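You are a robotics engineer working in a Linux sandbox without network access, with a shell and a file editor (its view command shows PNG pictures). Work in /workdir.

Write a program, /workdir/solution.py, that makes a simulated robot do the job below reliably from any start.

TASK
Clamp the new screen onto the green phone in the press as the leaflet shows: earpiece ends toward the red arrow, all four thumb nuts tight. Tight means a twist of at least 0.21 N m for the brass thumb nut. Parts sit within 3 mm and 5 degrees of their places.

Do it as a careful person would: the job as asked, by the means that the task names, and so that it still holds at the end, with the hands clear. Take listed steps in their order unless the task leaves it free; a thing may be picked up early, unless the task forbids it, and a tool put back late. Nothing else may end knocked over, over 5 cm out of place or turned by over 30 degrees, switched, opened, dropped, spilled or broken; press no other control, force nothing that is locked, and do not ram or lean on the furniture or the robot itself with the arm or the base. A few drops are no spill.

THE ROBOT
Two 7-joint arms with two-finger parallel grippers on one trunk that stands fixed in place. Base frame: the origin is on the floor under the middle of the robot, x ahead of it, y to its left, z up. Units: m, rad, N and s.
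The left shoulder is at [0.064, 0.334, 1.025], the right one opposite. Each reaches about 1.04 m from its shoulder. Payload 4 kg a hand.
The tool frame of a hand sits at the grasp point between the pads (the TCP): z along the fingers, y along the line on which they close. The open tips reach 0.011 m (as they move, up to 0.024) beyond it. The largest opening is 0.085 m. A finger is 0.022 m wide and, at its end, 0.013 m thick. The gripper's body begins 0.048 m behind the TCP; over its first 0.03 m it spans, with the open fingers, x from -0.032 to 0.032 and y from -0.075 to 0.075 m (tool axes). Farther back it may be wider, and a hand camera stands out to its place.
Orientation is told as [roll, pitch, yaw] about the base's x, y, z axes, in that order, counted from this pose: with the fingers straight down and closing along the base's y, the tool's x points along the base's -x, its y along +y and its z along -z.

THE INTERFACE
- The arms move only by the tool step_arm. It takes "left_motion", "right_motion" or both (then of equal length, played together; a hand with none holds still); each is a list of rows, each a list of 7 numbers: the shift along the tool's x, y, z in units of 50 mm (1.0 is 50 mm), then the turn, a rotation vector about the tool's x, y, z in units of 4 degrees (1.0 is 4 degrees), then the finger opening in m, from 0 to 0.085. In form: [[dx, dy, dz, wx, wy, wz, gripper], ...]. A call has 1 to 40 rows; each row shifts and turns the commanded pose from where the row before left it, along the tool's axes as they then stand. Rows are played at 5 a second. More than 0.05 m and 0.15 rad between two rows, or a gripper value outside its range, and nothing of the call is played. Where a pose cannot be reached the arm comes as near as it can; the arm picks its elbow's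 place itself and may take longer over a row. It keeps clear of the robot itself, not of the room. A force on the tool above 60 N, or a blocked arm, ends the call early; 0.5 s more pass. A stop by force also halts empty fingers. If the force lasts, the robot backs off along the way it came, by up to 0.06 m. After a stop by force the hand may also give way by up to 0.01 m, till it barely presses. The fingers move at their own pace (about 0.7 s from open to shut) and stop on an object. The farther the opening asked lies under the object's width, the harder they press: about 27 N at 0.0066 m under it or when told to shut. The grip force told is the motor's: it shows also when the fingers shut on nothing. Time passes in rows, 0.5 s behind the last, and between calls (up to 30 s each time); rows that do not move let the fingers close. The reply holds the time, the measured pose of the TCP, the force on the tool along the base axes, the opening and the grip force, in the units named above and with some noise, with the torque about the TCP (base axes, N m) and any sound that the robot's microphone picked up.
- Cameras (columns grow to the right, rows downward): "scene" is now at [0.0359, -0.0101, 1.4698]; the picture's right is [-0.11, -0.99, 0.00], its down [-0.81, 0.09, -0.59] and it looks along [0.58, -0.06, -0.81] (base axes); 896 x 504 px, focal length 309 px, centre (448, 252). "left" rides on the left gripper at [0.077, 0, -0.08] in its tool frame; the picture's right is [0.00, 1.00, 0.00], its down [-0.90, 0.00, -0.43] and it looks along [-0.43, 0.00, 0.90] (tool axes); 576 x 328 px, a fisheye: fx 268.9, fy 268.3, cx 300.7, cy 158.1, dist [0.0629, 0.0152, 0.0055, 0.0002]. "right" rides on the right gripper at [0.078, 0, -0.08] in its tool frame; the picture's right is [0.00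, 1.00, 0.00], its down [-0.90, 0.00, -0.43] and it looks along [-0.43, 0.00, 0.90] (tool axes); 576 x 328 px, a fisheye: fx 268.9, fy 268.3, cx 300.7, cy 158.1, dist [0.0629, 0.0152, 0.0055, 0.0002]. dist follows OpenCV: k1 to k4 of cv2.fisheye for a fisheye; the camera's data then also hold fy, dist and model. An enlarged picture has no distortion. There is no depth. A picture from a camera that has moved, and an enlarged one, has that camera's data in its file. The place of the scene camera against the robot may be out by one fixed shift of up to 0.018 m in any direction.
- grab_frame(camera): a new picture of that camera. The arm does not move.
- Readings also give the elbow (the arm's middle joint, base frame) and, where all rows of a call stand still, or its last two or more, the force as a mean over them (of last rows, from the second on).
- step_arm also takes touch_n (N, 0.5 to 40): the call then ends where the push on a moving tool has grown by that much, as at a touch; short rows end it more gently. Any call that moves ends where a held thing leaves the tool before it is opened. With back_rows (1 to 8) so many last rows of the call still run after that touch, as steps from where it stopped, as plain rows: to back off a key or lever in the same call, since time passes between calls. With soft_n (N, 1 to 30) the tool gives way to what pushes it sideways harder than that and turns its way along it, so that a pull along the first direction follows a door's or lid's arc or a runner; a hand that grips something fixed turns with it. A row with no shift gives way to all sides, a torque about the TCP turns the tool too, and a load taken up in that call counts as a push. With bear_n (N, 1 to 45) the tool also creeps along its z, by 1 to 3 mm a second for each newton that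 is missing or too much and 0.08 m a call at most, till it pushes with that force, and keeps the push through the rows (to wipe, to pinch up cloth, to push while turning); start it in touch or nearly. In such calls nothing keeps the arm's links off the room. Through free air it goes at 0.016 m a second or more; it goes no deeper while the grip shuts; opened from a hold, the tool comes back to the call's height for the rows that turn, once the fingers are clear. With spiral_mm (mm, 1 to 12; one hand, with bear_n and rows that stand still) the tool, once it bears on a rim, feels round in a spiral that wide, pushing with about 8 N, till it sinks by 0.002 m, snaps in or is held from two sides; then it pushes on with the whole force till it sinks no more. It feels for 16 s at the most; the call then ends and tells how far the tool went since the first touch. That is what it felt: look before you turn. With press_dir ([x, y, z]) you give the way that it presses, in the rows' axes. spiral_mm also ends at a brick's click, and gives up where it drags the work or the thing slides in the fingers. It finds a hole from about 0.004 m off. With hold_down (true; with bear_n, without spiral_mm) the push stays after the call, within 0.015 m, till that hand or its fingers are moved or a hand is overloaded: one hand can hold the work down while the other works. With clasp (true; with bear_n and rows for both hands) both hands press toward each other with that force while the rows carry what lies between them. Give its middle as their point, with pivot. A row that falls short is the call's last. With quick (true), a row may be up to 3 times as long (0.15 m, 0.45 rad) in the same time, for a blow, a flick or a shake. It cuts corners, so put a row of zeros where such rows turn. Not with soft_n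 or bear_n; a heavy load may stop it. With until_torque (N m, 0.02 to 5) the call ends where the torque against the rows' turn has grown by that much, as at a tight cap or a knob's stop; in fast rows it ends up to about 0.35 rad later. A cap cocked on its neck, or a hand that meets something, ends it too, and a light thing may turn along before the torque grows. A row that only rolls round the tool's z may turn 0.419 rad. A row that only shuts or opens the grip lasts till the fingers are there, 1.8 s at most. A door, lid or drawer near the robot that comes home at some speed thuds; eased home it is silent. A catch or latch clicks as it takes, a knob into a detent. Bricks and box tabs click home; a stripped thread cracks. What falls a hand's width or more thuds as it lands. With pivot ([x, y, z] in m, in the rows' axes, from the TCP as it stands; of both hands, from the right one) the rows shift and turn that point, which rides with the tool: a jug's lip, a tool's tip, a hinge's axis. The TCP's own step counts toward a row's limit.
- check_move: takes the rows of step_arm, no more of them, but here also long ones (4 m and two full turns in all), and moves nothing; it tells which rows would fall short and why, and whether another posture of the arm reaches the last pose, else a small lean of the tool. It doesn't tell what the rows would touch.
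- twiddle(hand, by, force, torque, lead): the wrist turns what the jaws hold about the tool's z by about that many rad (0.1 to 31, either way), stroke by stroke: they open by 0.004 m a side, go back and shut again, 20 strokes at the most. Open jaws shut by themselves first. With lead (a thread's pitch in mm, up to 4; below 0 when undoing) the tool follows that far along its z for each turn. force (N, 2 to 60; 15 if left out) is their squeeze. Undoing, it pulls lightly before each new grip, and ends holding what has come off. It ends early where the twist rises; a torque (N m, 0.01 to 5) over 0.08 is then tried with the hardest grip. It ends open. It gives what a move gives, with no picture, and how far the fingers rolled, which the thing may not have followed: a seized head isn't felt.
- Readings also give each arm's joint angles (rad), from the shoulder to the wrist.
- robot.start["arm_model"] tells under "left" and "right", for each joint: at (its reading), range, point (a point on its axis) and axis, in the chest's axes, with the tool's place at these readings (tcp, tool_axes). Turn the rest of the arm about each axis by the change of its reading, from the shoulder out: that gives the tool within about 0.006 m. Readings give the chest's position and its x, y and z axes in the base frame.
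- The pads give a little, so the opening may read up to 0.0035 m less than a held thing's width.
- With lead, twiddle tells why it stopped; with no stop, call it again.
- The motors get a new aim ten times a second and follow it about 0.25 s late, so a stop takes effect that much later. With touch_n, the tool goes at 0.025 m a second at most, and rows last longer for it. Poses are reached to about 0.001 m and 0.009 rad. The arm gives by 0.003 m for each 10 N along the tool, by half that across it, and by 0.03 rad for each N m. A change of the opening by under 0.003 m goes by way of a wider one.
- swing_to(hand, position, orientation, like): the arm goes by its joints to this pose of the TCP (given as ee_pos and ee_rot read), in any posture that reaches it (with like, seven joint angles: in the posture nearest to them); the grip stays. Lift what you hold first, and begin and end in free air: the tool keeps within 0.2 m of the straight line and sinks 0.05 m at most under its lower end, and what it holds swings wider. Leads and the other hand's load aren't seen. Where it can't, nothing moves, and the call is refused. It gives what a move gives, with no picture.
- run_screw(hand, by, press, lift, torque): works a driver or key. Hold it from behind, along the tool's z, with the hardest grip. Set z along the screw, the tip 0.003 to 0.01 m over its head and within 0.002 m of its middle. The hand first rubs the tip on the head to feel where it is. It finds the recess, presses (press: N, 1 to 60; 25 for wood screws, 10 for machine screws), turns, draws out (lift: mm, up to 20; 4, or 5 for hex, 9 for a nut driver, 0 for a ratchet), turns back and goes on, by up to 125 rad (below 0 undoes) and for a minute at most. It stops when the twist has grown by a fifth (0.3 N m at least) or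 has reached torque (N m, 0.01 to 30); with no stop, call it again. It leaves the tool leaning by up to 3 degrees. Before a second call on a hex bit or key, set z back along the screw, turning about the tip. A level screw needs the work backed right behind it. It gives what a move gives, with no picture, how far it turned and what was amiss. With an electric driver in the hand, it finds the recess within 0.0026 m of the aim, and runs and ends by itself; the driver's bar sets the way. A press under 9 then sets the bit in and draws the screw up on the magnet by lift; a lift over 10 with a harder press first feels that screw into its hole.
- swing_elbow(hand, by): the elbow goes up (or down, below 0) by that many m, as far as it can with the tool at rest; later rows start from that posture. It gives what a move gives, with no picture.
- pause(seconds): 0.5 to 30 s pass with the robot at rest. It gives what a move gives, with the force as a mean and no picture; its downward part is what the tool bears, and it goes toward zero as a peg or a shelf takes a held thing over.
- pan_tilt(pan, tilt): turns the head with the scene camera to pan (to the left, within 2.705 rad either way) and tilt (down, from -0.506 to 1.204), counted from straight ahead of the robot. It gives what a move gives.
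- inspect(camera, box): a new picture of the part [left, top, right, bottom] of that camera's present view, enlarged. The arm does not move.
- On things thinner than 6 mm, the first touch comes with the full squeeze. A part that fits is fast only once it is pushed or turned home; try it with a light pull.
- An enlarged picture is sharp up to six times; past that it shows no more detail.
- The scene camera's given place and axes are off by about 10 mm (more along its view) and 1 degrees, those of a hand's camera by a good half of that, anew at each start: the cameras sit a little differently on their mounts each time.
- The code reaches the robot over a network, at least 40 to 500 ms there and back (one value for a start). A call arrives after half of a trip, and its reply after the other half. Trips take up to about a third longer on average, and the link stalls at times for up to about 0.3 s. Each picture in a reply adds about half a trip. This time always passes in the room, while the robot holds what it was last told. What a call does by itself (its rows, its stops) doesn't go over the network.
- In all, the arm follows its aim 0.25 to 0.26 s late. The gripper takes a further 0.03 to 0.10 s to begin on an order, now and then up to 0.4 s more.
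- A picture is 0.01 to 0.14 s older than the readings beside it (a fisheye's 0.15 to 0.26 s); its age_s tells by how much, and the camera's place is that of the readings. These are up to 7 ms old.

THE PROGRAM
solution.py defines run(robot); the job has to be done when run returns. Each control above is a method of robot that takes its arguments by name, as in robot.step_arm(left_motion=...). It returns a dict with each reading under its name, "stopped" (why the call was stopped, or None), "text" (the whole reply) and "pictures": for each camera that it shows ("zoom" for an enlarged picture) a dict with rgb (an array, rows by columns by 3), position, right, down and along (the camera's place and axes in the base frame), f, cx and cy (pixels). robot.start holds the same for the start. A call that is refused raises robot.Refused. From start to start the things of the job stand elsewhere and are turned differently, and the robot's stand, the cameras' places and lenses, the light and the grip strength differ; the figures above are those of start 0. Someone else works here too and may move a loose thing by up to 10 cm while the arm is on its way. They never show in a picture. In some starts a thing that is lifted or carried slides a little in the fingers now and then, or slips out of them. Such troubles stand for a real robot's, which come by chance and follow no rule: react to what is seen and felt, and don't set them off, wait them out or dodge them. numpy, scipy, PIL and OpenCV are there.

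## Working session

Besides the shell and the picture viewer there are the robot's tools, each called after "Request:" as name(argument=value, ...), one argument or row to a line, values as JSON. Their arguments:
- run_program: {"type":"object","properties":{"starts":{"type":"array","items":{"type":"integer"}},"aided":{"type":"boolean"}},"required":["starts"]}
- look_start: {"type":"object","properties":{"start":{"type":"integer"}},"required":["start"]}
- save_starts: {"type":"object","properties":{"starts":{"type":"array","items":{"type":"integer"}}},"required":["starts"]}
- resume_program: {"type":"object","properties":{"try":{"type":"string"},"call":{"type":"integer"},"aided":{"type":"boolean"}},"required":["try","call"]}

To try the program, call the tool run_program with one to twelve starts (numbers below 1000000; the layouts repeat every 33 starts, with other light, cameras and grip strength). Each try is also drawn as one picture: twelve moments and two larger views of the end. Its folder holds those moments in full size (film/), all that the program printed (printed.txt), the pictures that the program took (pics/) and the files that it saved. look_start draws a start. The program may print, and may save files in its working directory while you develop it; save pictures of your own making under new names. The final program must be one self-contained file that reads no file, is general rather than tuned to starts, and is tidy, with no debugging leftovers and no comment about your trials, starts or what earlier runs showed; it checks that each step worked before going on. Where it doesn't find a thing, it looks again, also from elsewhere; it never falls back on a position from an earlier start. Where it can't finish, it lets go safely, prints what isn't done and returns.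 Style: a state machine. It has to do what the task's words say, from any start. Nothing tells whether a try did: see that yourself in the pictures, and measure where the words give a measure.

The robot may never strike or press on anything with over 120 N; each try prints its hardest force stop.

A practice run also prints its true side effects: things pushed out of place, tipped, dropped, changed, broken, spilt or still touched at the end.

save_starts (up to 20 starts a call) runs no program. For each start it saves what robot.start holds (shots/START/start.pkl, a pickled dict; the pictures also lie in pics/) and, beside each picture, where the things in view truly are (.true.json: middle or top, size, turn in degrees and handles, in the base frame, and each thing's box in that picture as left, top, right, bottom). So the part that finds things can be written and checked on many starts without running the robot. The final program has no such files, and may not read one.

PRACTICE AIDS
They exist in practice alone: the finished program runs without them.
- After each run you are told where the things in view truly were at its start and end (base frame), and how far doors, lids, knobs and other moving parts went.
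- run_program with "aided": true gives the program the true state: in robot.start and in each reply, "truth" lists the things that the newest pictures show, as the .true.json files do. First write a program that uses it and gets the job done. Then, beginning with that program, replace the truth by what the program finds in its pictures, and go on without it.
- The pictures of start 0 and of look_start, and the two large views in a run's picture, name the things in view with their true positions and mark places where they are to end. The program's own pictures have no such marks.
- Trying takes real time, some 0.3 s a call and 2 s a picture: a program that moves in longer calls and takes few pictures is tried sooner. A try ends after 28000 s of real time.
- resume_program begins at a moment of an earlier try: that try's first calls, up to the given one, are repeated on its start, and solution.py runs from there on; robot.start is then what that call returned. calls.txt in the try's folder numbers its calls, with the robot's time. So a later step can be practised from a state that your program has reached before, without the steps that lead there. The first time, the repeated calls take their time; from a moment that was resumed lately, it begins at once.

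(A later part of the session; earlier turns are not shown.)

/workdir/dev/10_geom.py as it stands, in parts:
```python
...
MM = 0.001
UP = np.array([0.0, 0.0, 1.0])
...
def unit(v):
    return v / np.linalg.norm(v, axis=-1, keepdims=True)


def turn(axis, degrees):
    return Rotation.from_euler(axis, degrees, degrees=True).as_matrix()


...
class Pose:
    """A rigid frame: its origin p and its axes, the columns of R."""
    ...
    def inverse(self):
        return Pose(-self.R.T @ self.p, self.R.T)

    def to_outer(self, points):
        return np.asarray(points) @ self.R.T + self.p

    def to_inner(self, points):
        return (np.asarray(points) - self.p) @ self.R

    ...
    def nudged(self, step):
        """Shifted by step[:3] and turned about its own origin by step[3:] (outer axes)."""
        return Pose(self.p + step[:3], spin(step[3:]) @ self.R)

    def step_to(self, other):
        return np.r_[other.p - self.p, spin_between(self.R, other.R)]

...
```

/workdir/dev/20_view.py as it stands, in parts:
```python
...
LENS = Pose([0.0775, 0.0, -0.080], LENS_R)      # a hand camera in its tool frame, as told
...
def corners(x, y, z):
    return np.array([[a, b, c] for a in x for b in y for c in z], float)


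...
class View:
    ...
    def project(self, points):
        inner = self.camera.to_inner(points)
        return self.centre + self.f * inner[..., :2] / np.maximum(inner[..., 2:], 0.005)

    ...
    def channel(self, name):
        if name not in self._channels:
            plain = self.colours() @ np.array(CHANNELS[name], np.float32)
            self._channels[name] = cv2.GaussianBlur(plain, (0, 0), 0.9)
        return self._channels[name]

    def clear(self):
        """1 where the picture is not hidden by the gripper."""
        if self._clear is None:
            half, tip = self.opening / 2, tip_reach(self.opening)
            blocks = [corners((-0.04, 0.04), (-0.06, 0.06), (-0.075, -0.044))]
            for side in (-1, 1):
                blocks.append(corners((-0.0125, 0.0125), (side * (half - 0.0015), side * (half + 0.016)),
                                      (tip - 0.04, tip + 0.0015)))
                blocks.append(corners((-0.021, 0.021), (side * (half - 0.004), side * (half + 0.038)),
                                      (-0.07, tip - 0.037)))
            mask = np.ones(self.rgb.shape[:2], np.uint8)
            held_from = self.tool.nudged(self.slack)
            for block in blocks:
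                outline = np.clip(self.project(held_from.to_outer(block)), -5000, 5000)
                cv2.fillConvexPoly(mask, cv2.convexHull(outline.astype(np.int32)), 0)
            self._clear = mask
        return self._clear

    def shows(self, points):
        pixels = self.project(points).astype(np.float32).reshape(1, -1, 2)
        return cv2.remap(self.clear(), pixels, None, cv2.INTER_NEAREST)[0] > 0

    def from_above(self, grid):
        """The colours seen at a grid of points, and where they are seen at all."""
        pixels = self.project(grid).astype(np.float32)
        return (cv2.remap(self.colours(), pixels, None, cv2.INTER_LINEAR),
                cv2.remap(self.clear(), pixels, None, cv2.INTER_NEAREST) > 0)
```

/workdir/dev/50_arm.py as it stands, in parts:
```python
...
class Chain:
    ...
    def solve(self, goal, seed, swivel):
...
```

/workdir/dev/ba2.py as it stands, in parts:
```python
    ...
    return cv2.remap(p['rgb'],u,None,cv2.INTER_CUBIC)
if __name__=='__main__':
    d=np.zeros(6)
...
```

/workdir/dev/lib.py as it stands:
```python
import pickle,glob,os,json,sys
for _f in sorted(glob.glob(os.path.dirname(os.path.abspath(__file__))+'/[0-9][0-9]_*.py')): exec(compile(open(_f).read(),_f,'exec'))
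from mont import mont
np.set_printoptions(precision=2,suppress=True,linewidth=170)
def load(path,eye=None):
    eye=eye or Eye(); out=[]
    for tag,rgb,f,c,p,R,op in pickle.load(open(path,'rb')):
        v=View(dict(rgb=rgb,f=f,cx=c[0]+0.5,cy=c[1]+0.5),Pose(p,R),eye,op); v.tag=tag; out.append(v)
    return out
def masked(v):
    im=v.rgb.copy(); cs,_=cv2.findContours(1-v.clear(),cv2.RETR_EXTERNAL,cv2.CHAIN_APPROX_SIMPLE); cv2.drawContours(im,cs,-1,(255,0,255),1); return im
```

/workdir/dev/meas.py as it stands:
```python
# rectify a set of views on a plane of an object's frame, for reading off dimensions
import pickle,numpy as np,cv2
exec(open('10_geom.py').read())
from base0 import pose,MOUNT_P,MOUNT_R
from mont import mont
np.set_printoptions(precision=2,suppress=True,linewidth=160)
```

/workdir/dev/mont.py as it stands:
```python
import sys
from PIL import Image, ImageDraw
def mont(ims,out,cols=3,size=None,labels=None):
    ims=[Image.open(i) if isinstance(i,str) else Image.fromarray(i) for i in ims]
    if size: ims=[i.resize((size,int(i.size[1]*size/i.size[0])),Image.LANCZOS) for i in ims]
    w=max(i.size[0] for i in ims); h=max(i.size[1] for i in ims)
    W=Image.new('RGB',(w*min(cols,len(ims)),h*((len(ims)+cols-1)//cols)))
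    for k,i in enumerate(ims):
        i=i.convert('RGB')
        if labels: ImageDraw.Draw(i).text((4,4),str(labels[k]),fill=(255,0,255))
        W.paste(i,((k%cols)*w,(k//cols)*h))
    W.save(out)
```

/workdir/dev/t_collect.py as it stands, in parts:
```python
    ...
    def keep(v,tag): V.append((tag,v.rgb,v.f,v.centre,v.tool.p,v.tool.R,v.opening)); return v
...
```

View /workdir/pics/m1.png

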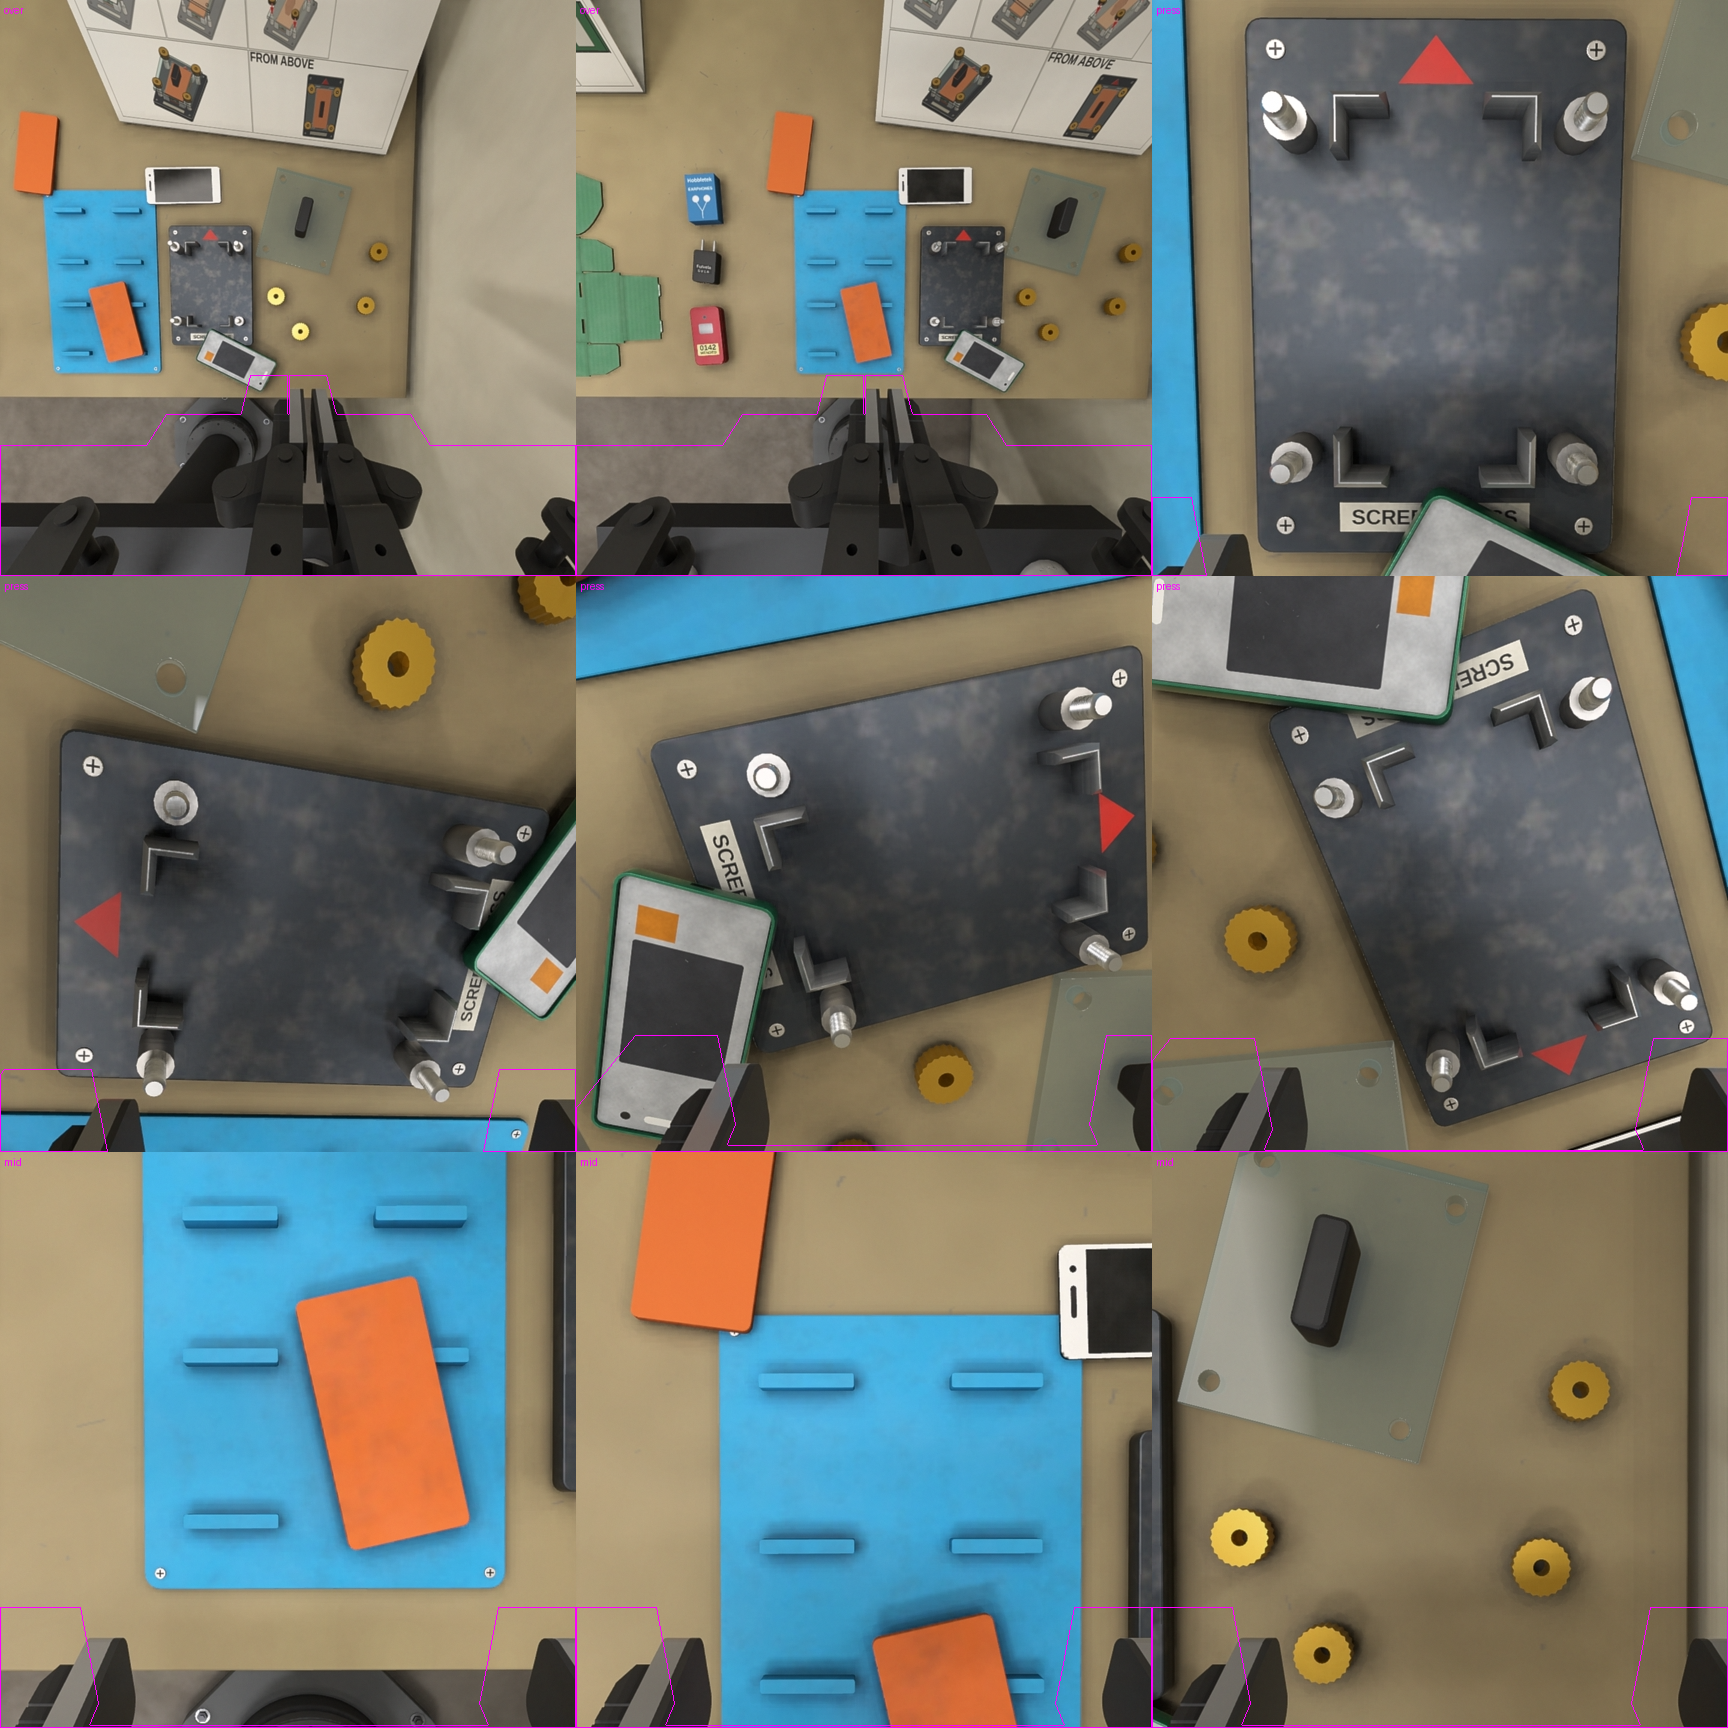

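View /workdir/start0/pics/000_scene.png

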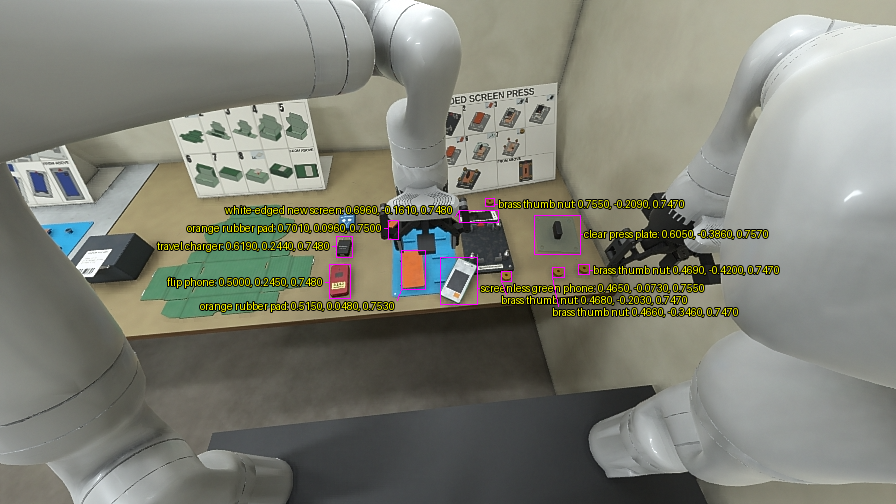

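```bash
cd /workdir; mkdir -p old; mv dev/ba*.py dev/cams5.pkl dev/d0.npy dev/meas.py old/ 2>/dev/null; cat > dev/30_fit.py <<'EOF'

# ---------------------------------------------------------------- fitting outlines to pictures

class Outline:
    """Points along one contour of a thing, with the way out of it at each.

    The contour encloses more (sign 1) or less (sign -1) of a colour channel than lies round it.
    With `wall`, it is the top rim of a side that deep, whose foot is the edge seen where the side shows.
    A `fine` contour is too small to be looked for from far off.
    """

    def __init__(self, points, outward, channel, sign, wall=0.0, fine=False):
        self.points, self.outward = np.array(points, float), np.array(outward, float)
        self.channel, self.sign, self.wall, self.fine = channel, sign, wall, fine

    def seen_from(self, place):
        facing_us = np.sum((place - self.points) * self.outward, axis=1) > 0
        return self.points - np.outer(facing_us * self.wall, UP)


def polygon(vertices, z, margin, spacing=4 * MM):
    """Points on the sides of an anticlockwise polygon, leaving out its corners."""
    points, outward = [], []
    for a, b in zip(np.array(vertices), np.roll(vertices, -1, axis=0)):
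        length, along = np.linalg.norm(b - a), unit(b - a)
        for s in np.linspace(margin, length - margin, max(3, round(length / spacing))):
            points.append([*(a + s * along), z])
            outward.append([along[1], -along[0], 0])
    return points, outward


def rectangle(half_x, half_y, z, margin, centre=(0, 0), spacing=4 * MM):
    signs = np.array([(1, 1), (-1, 1), (-1, -1), (1, -1)])
    return polygon(signs * (half_x, half_y) + centre, z, margin, spacing)


def circles(centres, radius, z, count=14):
    angles = np.arange(count) * 2 * np.pi / count
    ring = np.c_[np.cos(angles), np.sin(angles), np.zeros(count)]
    return np.vstack([radius * ring + (x, y, z) for x, y in centres]), np.vstack([ring] * len(centres))


def edge_normals(view, pose, outline):
    """The contour's points in the base frame, their pixels, the picture's normals there and pixels per metre."""
    world = pose.to_outer(outline.seen_from(pose.to_inner(view.camera.p)))
    outward = outline.outward @ pose.R.T
    pixels = view.project(world)
    tangent = view.project(world + 1e-4 * np.cross(pose.R[:, 2], outward)) - pixels
    normals = unit(np.c_[tangent[:, 1], -tangent[:, 0]] + 1e-12)
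    normals *= np.sign(np.sum(normals * (view.project(world + 1e-4 * outward) - pixels), axis=1, keepdims=True))
    return world, pixels, normals, view.f / np.maximum(view.camera.to_inner(world)[:, 2], 0.01)


def find_edges(view, pose, outline, reach):
    """Where the picture has the contour's edge, within `reach` of where the pose puts it."""
    world, pixels, normals, scale = edge_normals(view, pose, outline)
    span = max(2.5, reach * np.median(scale))
    steps = np.arange(-np.ceil(span) - 1, np.ceil(span) + 1.1, 0.5)
    lines = (pixels[:, None] + steps[:, None] * normals[:, None]).astype(np.float32)
    values = cv2.remap(view.channel(outline.channel), lines, None, cv2.INTER_CUBIC)
    shown = cv2.remap(view.clear(), lines, None, cv2.INTER_NEAREST) > 0
    drop = outline.sign * (values[:, :-2] - values[:, 2:])
    peaks = (drop[:, 1:-1] >= drop[:, :-2]) & (drop[:, 1:-1] > drop[:, 2:]) & shown[:, :-4] & shown[:, 4:]
    merit = peaks * np.sqrt(np.maximum(drop[:, 1:-1], 0)) * (1 - 0.5 * (steps[2:-2] / (span + 1)) ** 2)
    best, each = merit.argmax(axis=1), np.arange(len(world))
    before, at, after = drop[each, best], drop[each, best + 1], drop[each, best + 2]
    offsets = steps[best + 2] + 0.25 * (before - after) / np.minimum(before - 2 * at + after, -1e-6)
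    visible = shown[:, len(steps) // 2]
    found = visible & (merit[each, best] > 0) & (at > FAINTEST_EDGE[outline.channel])
    return world, normals, offsets, span, found, visible


def fit(things, views, reaches, loose_views=True, loose_mount=False):
    """Moves the things (and a little the views, and the camera's mount) till their outlines lie on the edges seen.

    Each thing's `match` becomes the share of its visible outline that lies on an edge.
    """
    eye = views[0].eye
    size = 6 * (len(things) + len(views) + 1)
    for reach in reaches:
        normal, pull = np.zeros((size, size)), np.zeros(size)
        for t, thing in enumerate(things):
            counts = np.zeros((len(views), 2))
            for v, view in enumerate(views):
                camera, tool = view.camera, view.tool.nudged(view.slack)
                slots = np.r_[6 * t:6 * t + 6, 6 * (len(things) + v):6 * (len(things) + v) + 6, size - 6:size]
                for outline in thing.outlines:
                    if outline.fine and reach > 3 * MM:
                        continue
                    world, normals, offsets, span, found, visible = find_edges(view, thing.pose, outline, reach)
                    counts[v] += np.sum(found & (np.abs(offsets) < 1.2)), visible.sum()
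                    world, normals, offsets = world[found], normals[found], offsets[found]
                    inner = camera.to_inner(world)
                    slope = np.c_[normals, -np.sum(normals * inner[:, :2], axis=1) / inner[:, 2]]
                    slope = (slope * view.f / inner[:, 2:]) @ camera.R.T
                    rows = np.c_[slope, np.cross(world - thing.pose.p, slope),
                                 -slope, -np.cross(world - tool.p, slope),
                                 -slope @ tool.R, -np.cross(world - camera.p, slope) @ tool.R]
                    weights = 1 / (1 + (offsets / (0.3 * span)) ** 2) ** 2 / (0.3 * span) ** 2
                    normal[np.ix_(slots, slots)] += rows.T @ (rows * weights[:, None])
                    pull[slots] += rows.T @ (weights * offsets)
            thing.matches = counts[:, 0] / np.maximum(counts[:, 1], 20)
            thing.match = counts[:, 0].sum() / max(counts[:, 1].sum(), 20)
        doubts = [thing.doubt for thing in things] + [VIEW_DOUBT if loose_views else FIXED] * len(views)
        doubts.append(MOUNT_DOUBT if loose_mount else FIXED)
        strayed = [thing.expected.step_to(thing.pose) for thing in things]
        strayed += [view.slack * loose_views for view in views] + [LENS.step_to(eye.mount) * loose_mount]
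        stiffness = np.concatenate(doubts) ** -2.0
        step = np.linalg.solve(normal + np.diag(stiffness), pull - stiffness * np.concatenate(strayed)).reshape(-1, 6)
        for thing, change in zip(things, step):
            thing.pose = thing.pose.nudged(change)
        for view, change in zip(views, step[len(things):]):
            view.slack = view.slack + change
        eye.mount = eye.mount.nudged(step[-1])


def edge_support(view, pose, outlines, radius):
    """For each shift of the picture up to `radius` pixels, how much of the outlines would lie on edges."""
    support = np.zeros((2 * radius + 1, 2 * radius + 1), np.float32)
    for outline in outlines:
        slopes = view.slopes(outline.channel, radius)
        _, pixels, normals, _ = edge_normals(view, pose, outline)
        for (u, v), normal in zip(np.round(pixels).astype(int), -outline.sign * normals):
            if 0 <= u < view.rgb.shape[1] and 0 <= v < view.rgb.shape[0]:
                support += slopes[v:v + 2 * radius + 1, u:u + 2 * radius + 1] @ normal.astype(np.float32)
    return support


def search(thing, view, within, lifts=(0.0,), yaws=(0.0,)):
    """Puts the thing at the level shift, lift (along the line of sight) and yaw that suit the picture best."""
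    camera = view.camera
    depth = camera.to_inner(thing.pose.p)[2]
    radius = int(within * view.f / depth)
    sight = unit(camera.p - thing.pose.p)
    best = (-np.inf, thing.pose)
    for lift in lifts:
        for yaw in yaws:
            pose = Pose(thing.pose.p + lift * sight, turn("z", yaw) @ thing.pose.R)
            support = edge_support(view, pose, thing.outlines, radius)
            v, u = np.unravel_index(support.argmax(), support.shape)
            if support[v, u] > best[0]:
                pixel = view.project(pose.p) + (u - radius, v - radius)
                best = (support[v, u], Pose(view.on_level(pixel, pose.p[2]), pose.R))
    thing.pose = best[1]
    return best[0]


FAINTEST_EDGE = {"light": 3.0, "red": 3.0, "blue": 3.0, "green": 2.5, "warm": 1.5}
FIXED = np.full(6, 1e-8)
VIEW_DOUBT = np.array([0.35 * MM] * 3 + [0.0008] * 3)
MOUNT_DOUBT = np.array([5 * MM, 5 * MM, 9 * MM] + [0.012] * 3)
EOF
python3 - <<'EOF'
import re
p='/workdir/dev/20_view.py'
s=open(p).read()
s=s.replace('''    def clear(self):''','''    def slopes(self, name, border):
        """The channel's gradient, with strong edges counting no more than clear ones, in a blank border."""
        if (name, border) not in self._channels:
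            smooth = cv2.GaussianBlur(self.channel(name), (0, 0), 1.5)
            slopes = np.dstack([cv2.Sobel(smooth, cv2.CV_32F, 1, 0), cv2.Sobel(smooth, cv2.CV_32F, 0, 1)]) / 8
            slopes *= self.clear()[..., None] / (np.linalg.norm(slopes, axis=2, keepdims=True) + FAINTEST_EDGE[name])
            self._channels[name, border] = np.pad(slopes, ((border, border), (border, border), (0, 0)))
        return self._channels[name, border]

    def on_level(self, pixel, z):
        camera = self.camera
        ray = camera.R @ np.r_[(pixel - self.centre) / self.f, 1.0]
        return camera.p + ray * (z - camera.p[2]) / ray[2]

    def clear(self):''')
open(p,'w').write(s)
EOF
cat > dev/m_press.py <<'EOF'
from lib import *
import time
class Thing:
    def __init__(s,outlines,pose,doubt): s.outlines,s.pose,s.expected,s.doubt=outlines,pose,pose,np.array(doubt)
def quad(x,y): return [(x,y),(-x,y),(-x,-y),(x,-y)]
def press0():
    return [Outline(*circles(quad(.0843,.0554),.0033,0.0),'light',1,fine=True),
            Outline(*rectangle(.094,.065,0,.008,spacing=0.008),'warm',-1,wall=0.012),
            Outline(*polygon([(.089,0),(.074,.012),(.074,-.012)],0,.002),'red',1,fine=True)]
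def path(k): return 'runs/006_start0/views.pkl' if k==0 else f'runs/007_start{k}/views.pkl'
def rough(over):
    xs=np.arange(0.35,0.8,0.002); ys=np.arange(-0.35,0.05,0.002)
    grid=np.stack([*np.meshgrid(xs,ys,indexing='ij'),np.full((len(xs),len(ys)),0.752)],-1)
    im,ok=over.from_above(grid)
    red=cv2.blur(((im[...,0]>2.0*im[...,1])&(im[...,1]<1.35*im[...,2])&(im[...,0]>70)).astype(np.float32),(7,7))
    return grid[np.unravel_index(red.argmax(),red.shape)]-[0.08,0,0]
def draw(v,things,z=1):
    im=cv2.resize(v.rgb,None,fx=z,fy=z,interpolation=cv2.INTER_CUBIC)
    for t in things:
        for o in t.outlines:
            w,px,n,s=edge_normals(v,t.pose,o)
            for p in px:
                if np.abs(p).max()<3000: cv2.circle(im,tuple(((p+0.5)*z*16-8).astype(int)),12,(255,0,255),-1,cv2.LINE_AA,4)
    return im
if __name__=='__main__':
  for k in range(12):
    t0=time.time()
    V=load(path(k)); P=[v for v in V if v.tag=='press']
    T=Thing(press0(),Pose(rough(V[0])),[1,1,0.0003,1e-4,1e-4,1])
    poses=[]
    for v in P:
        t=Thing(press0(),T.pose,[1,1,1,.02,.02,1])
        search(t,v,0.03,np.arange(-20,21,4)*MM,np.arange(-3,3.1,1.5))
        fit([t],[v],[2*MM]*3+[MM]*3,loose_views=False); poses.append(t); 
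    print(k,[round(t.match,2) for t in poses],[(t.pose.p*1e3).round().tolist() for t in poses],round(time.time()-t0,1))
EOF
python3 dev/m_press.py
```

```text
0 [np.float64(0.54), np.float64(0.45), np.float64(0.56), np.float64(0.59)] [[585.0, -161.0, 743.0], [582.0, -168.0, 742.0], [579.0, -162.0, 739.0], [575.0, -166.0, 742.0]] 3.3
1 [np.float64(0.66), np.float64(0.15), np.float64(0.71), np.float64(0.53)] [[578.0, -174.0, 749.0], [569.0, -161.0, 747.0], [589.0, -170.0, 753.0], [585.0, -157.0, 749.0]] 3.0
2 [np.float64(0.72), np.float64(0.76), np.float64(0.68), np.float64(0.68)] [[478.0, -211.0, 752.0], [483.0, -213.0, 752.0], [477.0, -217.0, 751.0], [481.0, -219.0, 751.0]] 3.3
3 [np.float64(0.76), np.float64(0.66), np.float64(0.76), np.float64(0.82)] [[534.0, -220.0, 754.0], [526.0, -220.0, 753.0], [536.0, -211.0, 754.0], [528.0, -209.0, 753.0]] 3.2
4 [np.float64(0.74), np.float64(0.76), np.float64(0.75), np.float64(0.82)] [[484.0, -214.0, 754.0], [482.0, -220.0, 753.0], [480.0, -209.0, 753.0], [474.0, -214.0, 754.0]] 2.7
5 [np.float64(0.62), np.float64(0.29), np.float64(0.68), np.float64(0.78)] [[582.0, -168.0, 765.0], [579.0, -168.0, 761.0], [582.0, -160.0, 765.0], [578.0, -160.0, 766.0]] 2.1
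6 [np.float64(0.65), np.float64(0.71), np.float64(0.69), np.float64(0.71)] [[583.0, -211.0, 755.0], [584.0, -218.0, 753.0], [577.0, -211.0, 752.0], [576.0, -217.0, 755.0]] 2.4
7 [np.float64(0.66), np.float64(0.68), np.float64(0.62), np.float64(0.63)] [[583.0, -161.0, 751.0], [583.0, -166.0, 750.0], [578.0, -163.0, 749.0], [577.0, -167.0, 750.0]] 2.6
8 [np.float64(0.43), np.float64(0.64), np.float64(0.47), np.float64(0.2)] [[572.0, -164.0, 762.0], [583.0, -160.0, 764.0], [575.0, -168.0, 762.0], [587.0, -169.0, 757.0]] 2.2
9 [np.float64(0.6), np.float64(0.66), np.float64(0.68), np.float64(0.66)] [[578.0, -167.0, 762.0], [580.0, -165.0, 762.0], [580.0, -164.0, 762.0], [581.0, -163.0, 762.0]] 2.6
10 [np.float64(0.68), np.float64(0.56), np.float64(0.7), np.float64(0.77)] [[582.0, -168.0, 742.0], [573.0, -164.0, 741.0], [585.0, -167.0, 744.0], [581.0, -161.0, 742.0]] 3.3
11 [np.float64(0.74), np.float64(0.75), np.float64(0.71), np.float64(0.79)] [[529.0, -164.0, 757.0], [532.0, -164.0, 757.0], [528.0, -165.0, 757.0], [531.0, -166.0, 757.0]] 3.3
```

```bash
cd /workdir; cat > dev/m_press2.py <<'EOF'
from m_press import *
def rect(v,pose,hx,hy,z,res=0.2e-3,c=(0,0)):
    xs=c[0]+np.arange(hx,-hx,-res); ys=c[1]+np.arange(hy,-hy,-res)
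    g=np.stack([*np.meshgrid(xs,ys,indexing='ij'),np.full((len(xs),len(ys)),z)],-1)
    im=cv2.remap(v.rgb,v.project(pose.to_outer(g)).astype(np.float32),None,cv2.INTER_CUBIC)
    for x in np.arange(-0.2,0.2,0.01):
        r=int(round((hx+c[0]-x)/res)); q=int(round((hy+c[1]-x)/res))
        if 0<=r<len(xs): im[r,::6]=(0,255,255); cv2.putText(im,'%d'%round(x*1e3),(0,r),0,0.35,(255,0,255))
        if 0<=q<len(ys): im[::6,q]=(0,255,255); cv2.putText(im,'%d'%round(x*1e3),(q,10),0,0.35,(255,0,255))
    return im
if __name__=='__main__':
  ims=[]
  for k,j in ((2,0),(11,3)):
    V=load(path(k)); v=[v for v in V if v.tag=='press'][j]
    t=Thing(press0(),Pose(rough(V[0])),[1,1,1,.02,.02,1])
    search(t,v,0.03,np.arange(-20,21,4)*MM,np.arange(-3,3.1,1.5))
    fit([t],[v],[2*MM]*3+[MM]*3,loose_views=False)
    ims.append(rect(v,t.pose,.1,.07,0))
  mont(ims,'pics/m2.png',2)
EOF
python3 dev/m_press2.py
```

```text
(no output)
```

View /workdir/pics/m2.png

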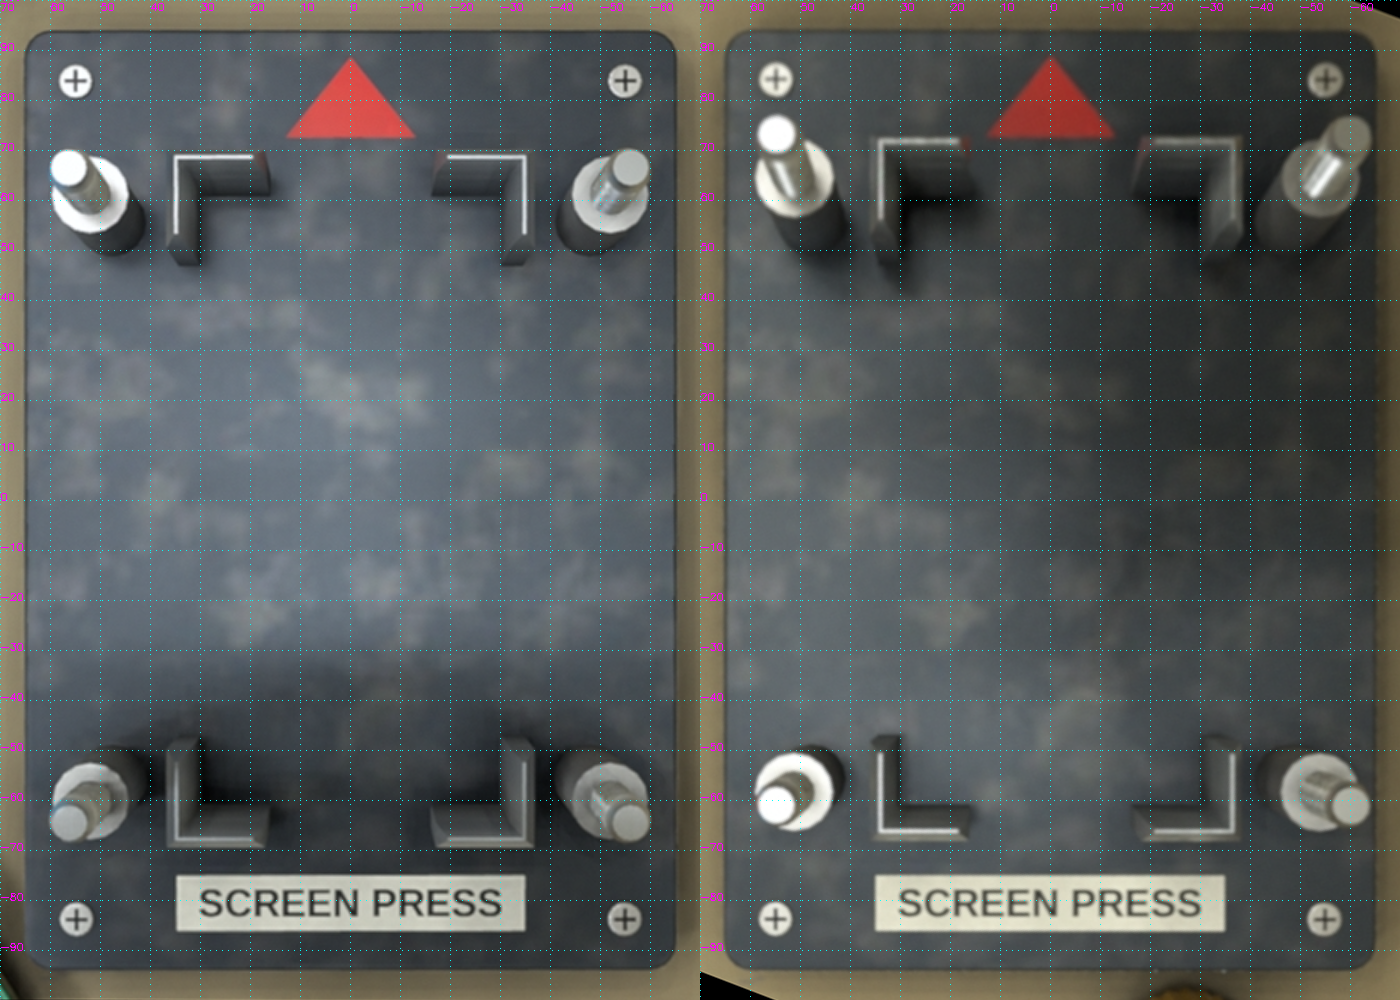

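```bash
cd /workdir; cat > dev/m_dims.py <<'EOF'
from m_press import *
from m_press2 import rect
def fit_dims(model,dims,sets,reaches,free,loose_mount=True):
    """sets: list of (thing,views). dims shared (dict, mm)."""
    keys=list(free); nd=len(keys)
    for reach in reaches:
        base=model({k:v*MM for k,v in dims.items()})
        pert=[model({k:(v+(0.01 if k==q else 0))*MM for k,v in dims.items()}) for q in keys]
        S=np.zeros((nd,nd)); b=np.zeros(nd); keep=[]; res={}
        for thing,views in sets:
            thing.outlines=base
            eye=views[0].eye; size=6*(len(views)+2)
            N=np.zeros((size+nd,size+nd)); P=np.zeros(size+nd)
            for v,view in enumerate(views):
                camera,tool=view.camera,view.tool.nudged(view.slack)
                slots=np.r_[0:6,6*(1+v):6*(2+v),size-6:size+nd]
                for oi,o in enumerate(base):
                    world,normals,offsets,span,found,vis=find_edges(view,thing.pose,o,reach)
                    place=thing.pose.to_inner(camera.p)
                    dX=np.stack([(p[oi].seen_from(place)-o.seen_from(place))@thing.pose.R.T/0.01 for p in pert],-1)[found]
                    dX[np.abs(dX)>0.01]=0
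                    world,normals,offsets=world[found],normals[found],offsets[found]
                    res.setdefault(oi,[]).append(offsets)
                    inner=camera.to_inner(world)
                    slope=np.c_[normals,-np.sum(normals*inner[:,:2],1)/inner[:,2]]
                    slope=(slope*view.f/inner[:,2:])@camera.R.T
                    rows=np.c_[slope,np.cross(world-thing.pose.p,slope),-slope,-np.cross(world-tool.p,slope),-slope@tool.R,-np.cross(world-camera.p,slope)@tool.R,np.einsum('ni,nik->nk',slope,dX)]
                    w=1/(1+(offsets/(0.3*span))**2)**2/(0.3*span)**2
                    N[np.ix_(slots,slots)]+=rows.T@(rows*w[:,None]); P[slots]+=rows.T@(w*offsets)
            st=np.concatenate([thing.doubt]+[VIEW_DOUBT]*len(views)+[MOUNT_DOUBT if loose_mount else FIXED])**-2.0
            dev=np.concatenate([thing.expected.step_to(thing.pose)]+[v.slack for v in views]+[LENS.step_to(eye.mount)*loose_mount])
            A=N[:size,:size]+np.diag(st); B=N[:size,size:]; p=P[:size]-st*dev
            S+=N[size:,size:]-B.T@np.linalg.solve(A,B); b+=P[size:]-B.T@np.linalg.solve(A,p); keep.append((A,B,p))
        d=np.linalg.solve(S+np.eye(nd)*0.1,b)
        for k,x in zip(keys,d): dims[k]+=x
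        for (thing,views),(A,B,p) in zip(sets,keep):
            s=np.linalg.solve(A,p-B@d).reshape(-1,6)
            thing.pose=thing.pose.nudged(s[0]); views[0].eye.mount=views[0].eye.mount.nudged(s[-1])
            for v,c in zip(views,s[1:]): v.slack=v.slack+c
    sd=np.sqrt(np.diag(np.linalg.inv(S+np.eye(nd)*0.1)))
    print(' '.join('%s=%.2f(%.2f)'%(k,dims[k],s) for k,s in zip(keys,sd)))
    print('res',[(oi,len(np.concatenate(r)),round(float(np.median(np.concatenate(r))),2),round(float(1.48*np.median(np.abs(np.concatenate(r)))),2)) for oi,r in res.items()])
def press1(d,posts=True):
    o=[Outline(*circles(quad(d['sx'],d['sy']),d['sr'],d['sz']),'light',1,fine=True),
       Outline(*rectangle(d['bx'],d['by'],0,.008,spacing=0.0083),'warm',-1,wall=d['bw']),
       Outline(*polygon([(d['a1'],0),(d['a0'],d['aw']),(d['a0'],-d['aw'])],0,.002,spacing=0.0041),'red',1,fine=True),
       Outline(*rectangle(d['lx'],d['ly'],0,.0015,(d['lc'],0),spacing=0.0051),'light',1,fine=True)]
    if posts: o+=[Outline(*circles(quad(d['px'],d['py']),d['cr'],d['cz']),'light',1,fine=True),
       Outline(*circles(quad(d['px'],d['py']),d['tr'],d['tz']),'light',1,fine=True)]
    return o
if __name__=='__main__':
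    D=dict(sx=84,sy=55,sr=3.2,sz=0.3,bx=94,by=65,bw=12,a1=88.5,a0=72.5,aw=13,lx=5.5,ly=35,lc=-80.5,px=56,py=48,cr=7,cz=19,tr=3.3,tz=36)
    sets=[]
    for k in range(12):
        V=load(path(k)); P=[v for v in V if v.tag=='press']
        ol=press1({a:b*MM for a,b in D.items()},False)
        T=Thing(ol,Pose(rough(V[0])),[1,1,0.0003,1e-4,1e-4,1])
        ts=[]
        for v in P:
            t=Thing(ol,T.pose,[1,1,1,.02,.02,1])
            search(t,v,0.03,np.arange(-20,21,3)*MM,np.arange(-2,2.1,1))
            fit([t],[v],[2*MM]*3+[MM]*3,loose_views=False); ts.append(t)
        print(k,[round(float(t.match),2) for t in ts],end=' ')
        # mount from the single poses
        from scipy.optimize import least_squares
        good=[(v,t) for v,t in zip(P,ts) if t.match>0.45]
        def r(x):
            m=LENS.nudged(x[:6]); pp=Pose([x[6],x[7],0.752],turn('z',x[8]))
            return np.concatenate([pp.step_to(v.tool@m@v.camera.inverse()@t.pose)*[1e3,1e3,1e3,100,100,300] for v,t in good]+[x[:6]/MOUNT_DOUBT])
        x=least_squares(r,np.r_[np.zeros(6),T.pose.p[:2],0]).x
        V[0].eye.mount=LENS.nudged(x[:6]); T.pose=T.expected=Pose([x[6],x[7],0.752],turn('z',x[8]))
        fit([T],P,[2*MM]*3+[MM]*3,loose_mount=True)
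        print(T.matches,T.pose.p*1e3,round(T.pose.yaw,2),LENS.step_to(V[0].eye.mount)*[1e3,1e3,1e3,57.3,57.3,57.3])
        sets.append((T,P))
    fit_dims(press1,D,sets,[3*MM]*3+[2*MM]*3,['px','py','cz','tz'])
    fit_dims(press1,D,sets,[1*MM]*5,D.keys())
    pickle.dump([(T.pose.p,T.pose.R,P[0].eye.mount.p,P[0].eye.mount.R,[v.slack for v in P]) for T,P in sets],open('dev/cal12.pkl','wb'))
    mont([draw(v,[sets[k][0]]) for k,v in ((1,sets[1][1][1]),(6,sets[6][1][0]),(8,sets[8][1][3]))],'pics/m2.png',3)
EOF
python3 dev/m_dims.py
```

```text
0 [0.76, 0.73, 0.77, 0.8] [0.79 0.72 0.76 0.8 ] [ 579.76 -164.72  751.98] 0.27 [ -3.24   0.42 -10.87  -0.69   0.34   0.11]
1 [0.84, 0.14, 0.79, 0.85] [0.85 0.77 0.8  0.84] [ 580.16 -164.75  752.04] -0.46 [ 5.28 -9.01 -0.97 -0.08 -0.44  0.43]
2 [0.98, 0.92, 0.86, 0.96] [0.97 0.93 0.93 0.98] [ 480.24 -215.01  752.01] -0.11 [ 2.82  3.06  0.86 -0.17 -0.22  0.24]
3 [0.97, 0.92, 0.86, 0.96] [0.96 0.91 0.91 0.96] [ 530.05 -214.93  751.92] -0.16 [-3.31 -6.11  1.03 -0.38 -0.33  0.26]
4 [0.98, 0.91, 0.9, 0.97] [0.96 0.92 0.86 0.98] [ 479.81 -215.11  751.86] 0.31 [-3.54  1.67  1.16  0.01 -0.54  0.27]
5 [0.92, 0.86, 0.84, 0.94] [0.92 0.84 0.83 0.94] [ 580.08 -164.64  752.01] -0.04 [-4.37 -3.18 13.23  0.   -0.5   0.43]
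6 [0.92, 0.86, 0.86, 0.94] [0.93 0.86 0.87 0.94] [ 579.72 -215.13  752.04] -0.12 [-3.72  2.03  1.69 -0.4  -0.01 -0.11]
7 [0.89, 0.86, 0.83, 0.91] [0.89 0.86 0.84 0.9 ] [ 580.17 -164.78  752.08] -0.34 [ 0.42  3.73 -0.99  0.03 -0.57  0.35]
8 [0.86, 0.79, 0.77, 0.94] [0.87 0.78 0.78 0.9 ] [ 580.28 -164.9   751.95] 0.4 [ 4.35  1.43 12.96 -0.06 -0.21  0.31]
9 [0.96, 0.87, 0.85, 0.94] [0.96 0.87 0.83 0.94] [ 579.9  -164.71  751.95] -0.25 [-1.66 -2.12 10.74 -0.17 -0.03  0.26]
10 [0.91, 0.9, 0.87, 0.91] [0.91 0.84 0.9  0.91] [ 579.65 -164.86  752.02] -0.57 [ 4.71 -4.1  -8.56 -0.14 -0.7   0.04]
11 [0.95, 0.9, 0.9, 0.97] [0.95 0.89 0.92 0.96] [ 530.14 -164.97  752.  ] -0.03 [ 0.52  0.32  5.8  -0.32 -0.21  0.73]
px=55.78(0.03) py=47.79(0.02) cz=19.50(0.09) tz=35.85(0.08)
res [(0, 2575, 0.07, 0.83), (1, 3379, 0.27, 0.51), (2, 755, 0.1, 0.36), (3, 1598, 0.07, 0.32), (4, 2573, -0.09, 0.33), (5, 2672, -0.96, 1.46)]
sx=83.95(0.41) sy=54.96(0.27) sr=3.23(0.02) sz=1.05(0.05) bx=94.54(0.46) by=65.60(0.32) bw=15.42(3.13) a1=89.17(0.44) a0=72.98(0.35) aw=13.17(0.08) lx=5.60(0.03) ly=35.10(0.17) lc=-81.04(0.39) px=55.96(0.27) py=47.97(0.23) cr=6.98(0.03) cz=20.04(0.11) tr=2.99(0.02) tz=36.59(0.18)
res [(0, 2565, 0.02, 0.27), (1, 3343, -0.02, 0.2), (2, 755, -0.0, 0.19), (3, 1590, -0.0, 0.19), (4, 2426, 0.0, 0.21), (5, 2667, -0.01, 0.2)]
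```

View /workdir/pics/m2.png

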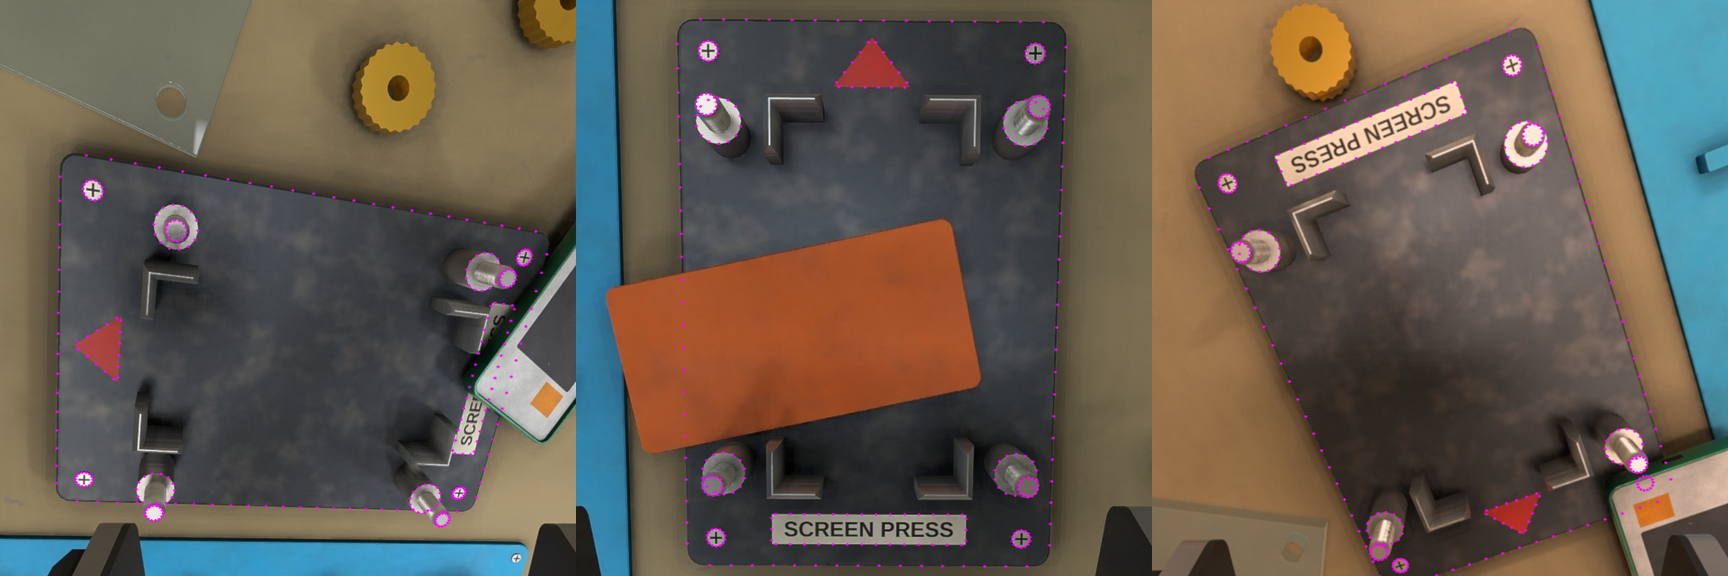

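```bash
cd /workdir; cat > dev/m_parts.py <<'EOF'
from m_dims import *
CAL=pickle.load(open('dev/cal12.pkl','rb'))
def loadk(k):
    V=load(path(k)); V[0].eye.mount=Pose(CAL[k][2],CAL[k][3])
    for v,s in zip([v for v in V if v.tag=='press'],CAL[k][4]): v.slack=s
    return V
def truth(k,name):
    out=[]
    for f in glob.glob(f'shots/{k}/pics/000_*.true.json'):
        for t in json.load(open(f))['things']:
            if name in t['name'] and t['centre'] not in [o['centre'] for o in out]: out.append(t)
    return out
def seeing(V,pose,hx,hy,z=0):
    pts=pose.to_outer(corners((-hx,hx),(-hy,hy),(z,)))
    return [v for v in V if v.tag!='over' and v.shows(pts).all()]
if __name__=='__main__':
    ims=[];labs=[]
    for name,hx,hy,z in (('green phone',.0605,.0295,.0045),('new screen',.059,.028,.0015),('plate',.07,.061,-0.011)):
        n=0
        for k in range(12):
            t=truth(k,name)[0]
            if t['tilt']>2: continue
            pose=Pose(t['centre'],turn('z',t['yaw']+90))
            vs=seeing(loadk(k),pose,hx,hy,z)
            if vs and n<(2 if name!='plate' else 1):
                v=max(vs,key=lambda v:v.f/v.camera.to_inner(pose.p)[2])
                ims.append(rect(v,pose,.075,hy+0.006,z)); labs.append((name,k)); n+=1
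    print(labs)
    W=np.hstack([i for i in ims[:4]]); Image=__import__('PIL.Image').Image
    cv2.imwrite('pics/m2.png',np.hstack(ims)[...,::-1])
EOF
python3 dev/m_parts.py
```

```text
[('green phone', 3), ('new screen', 2), ('new screen', 4), ('plate', 0)]
```

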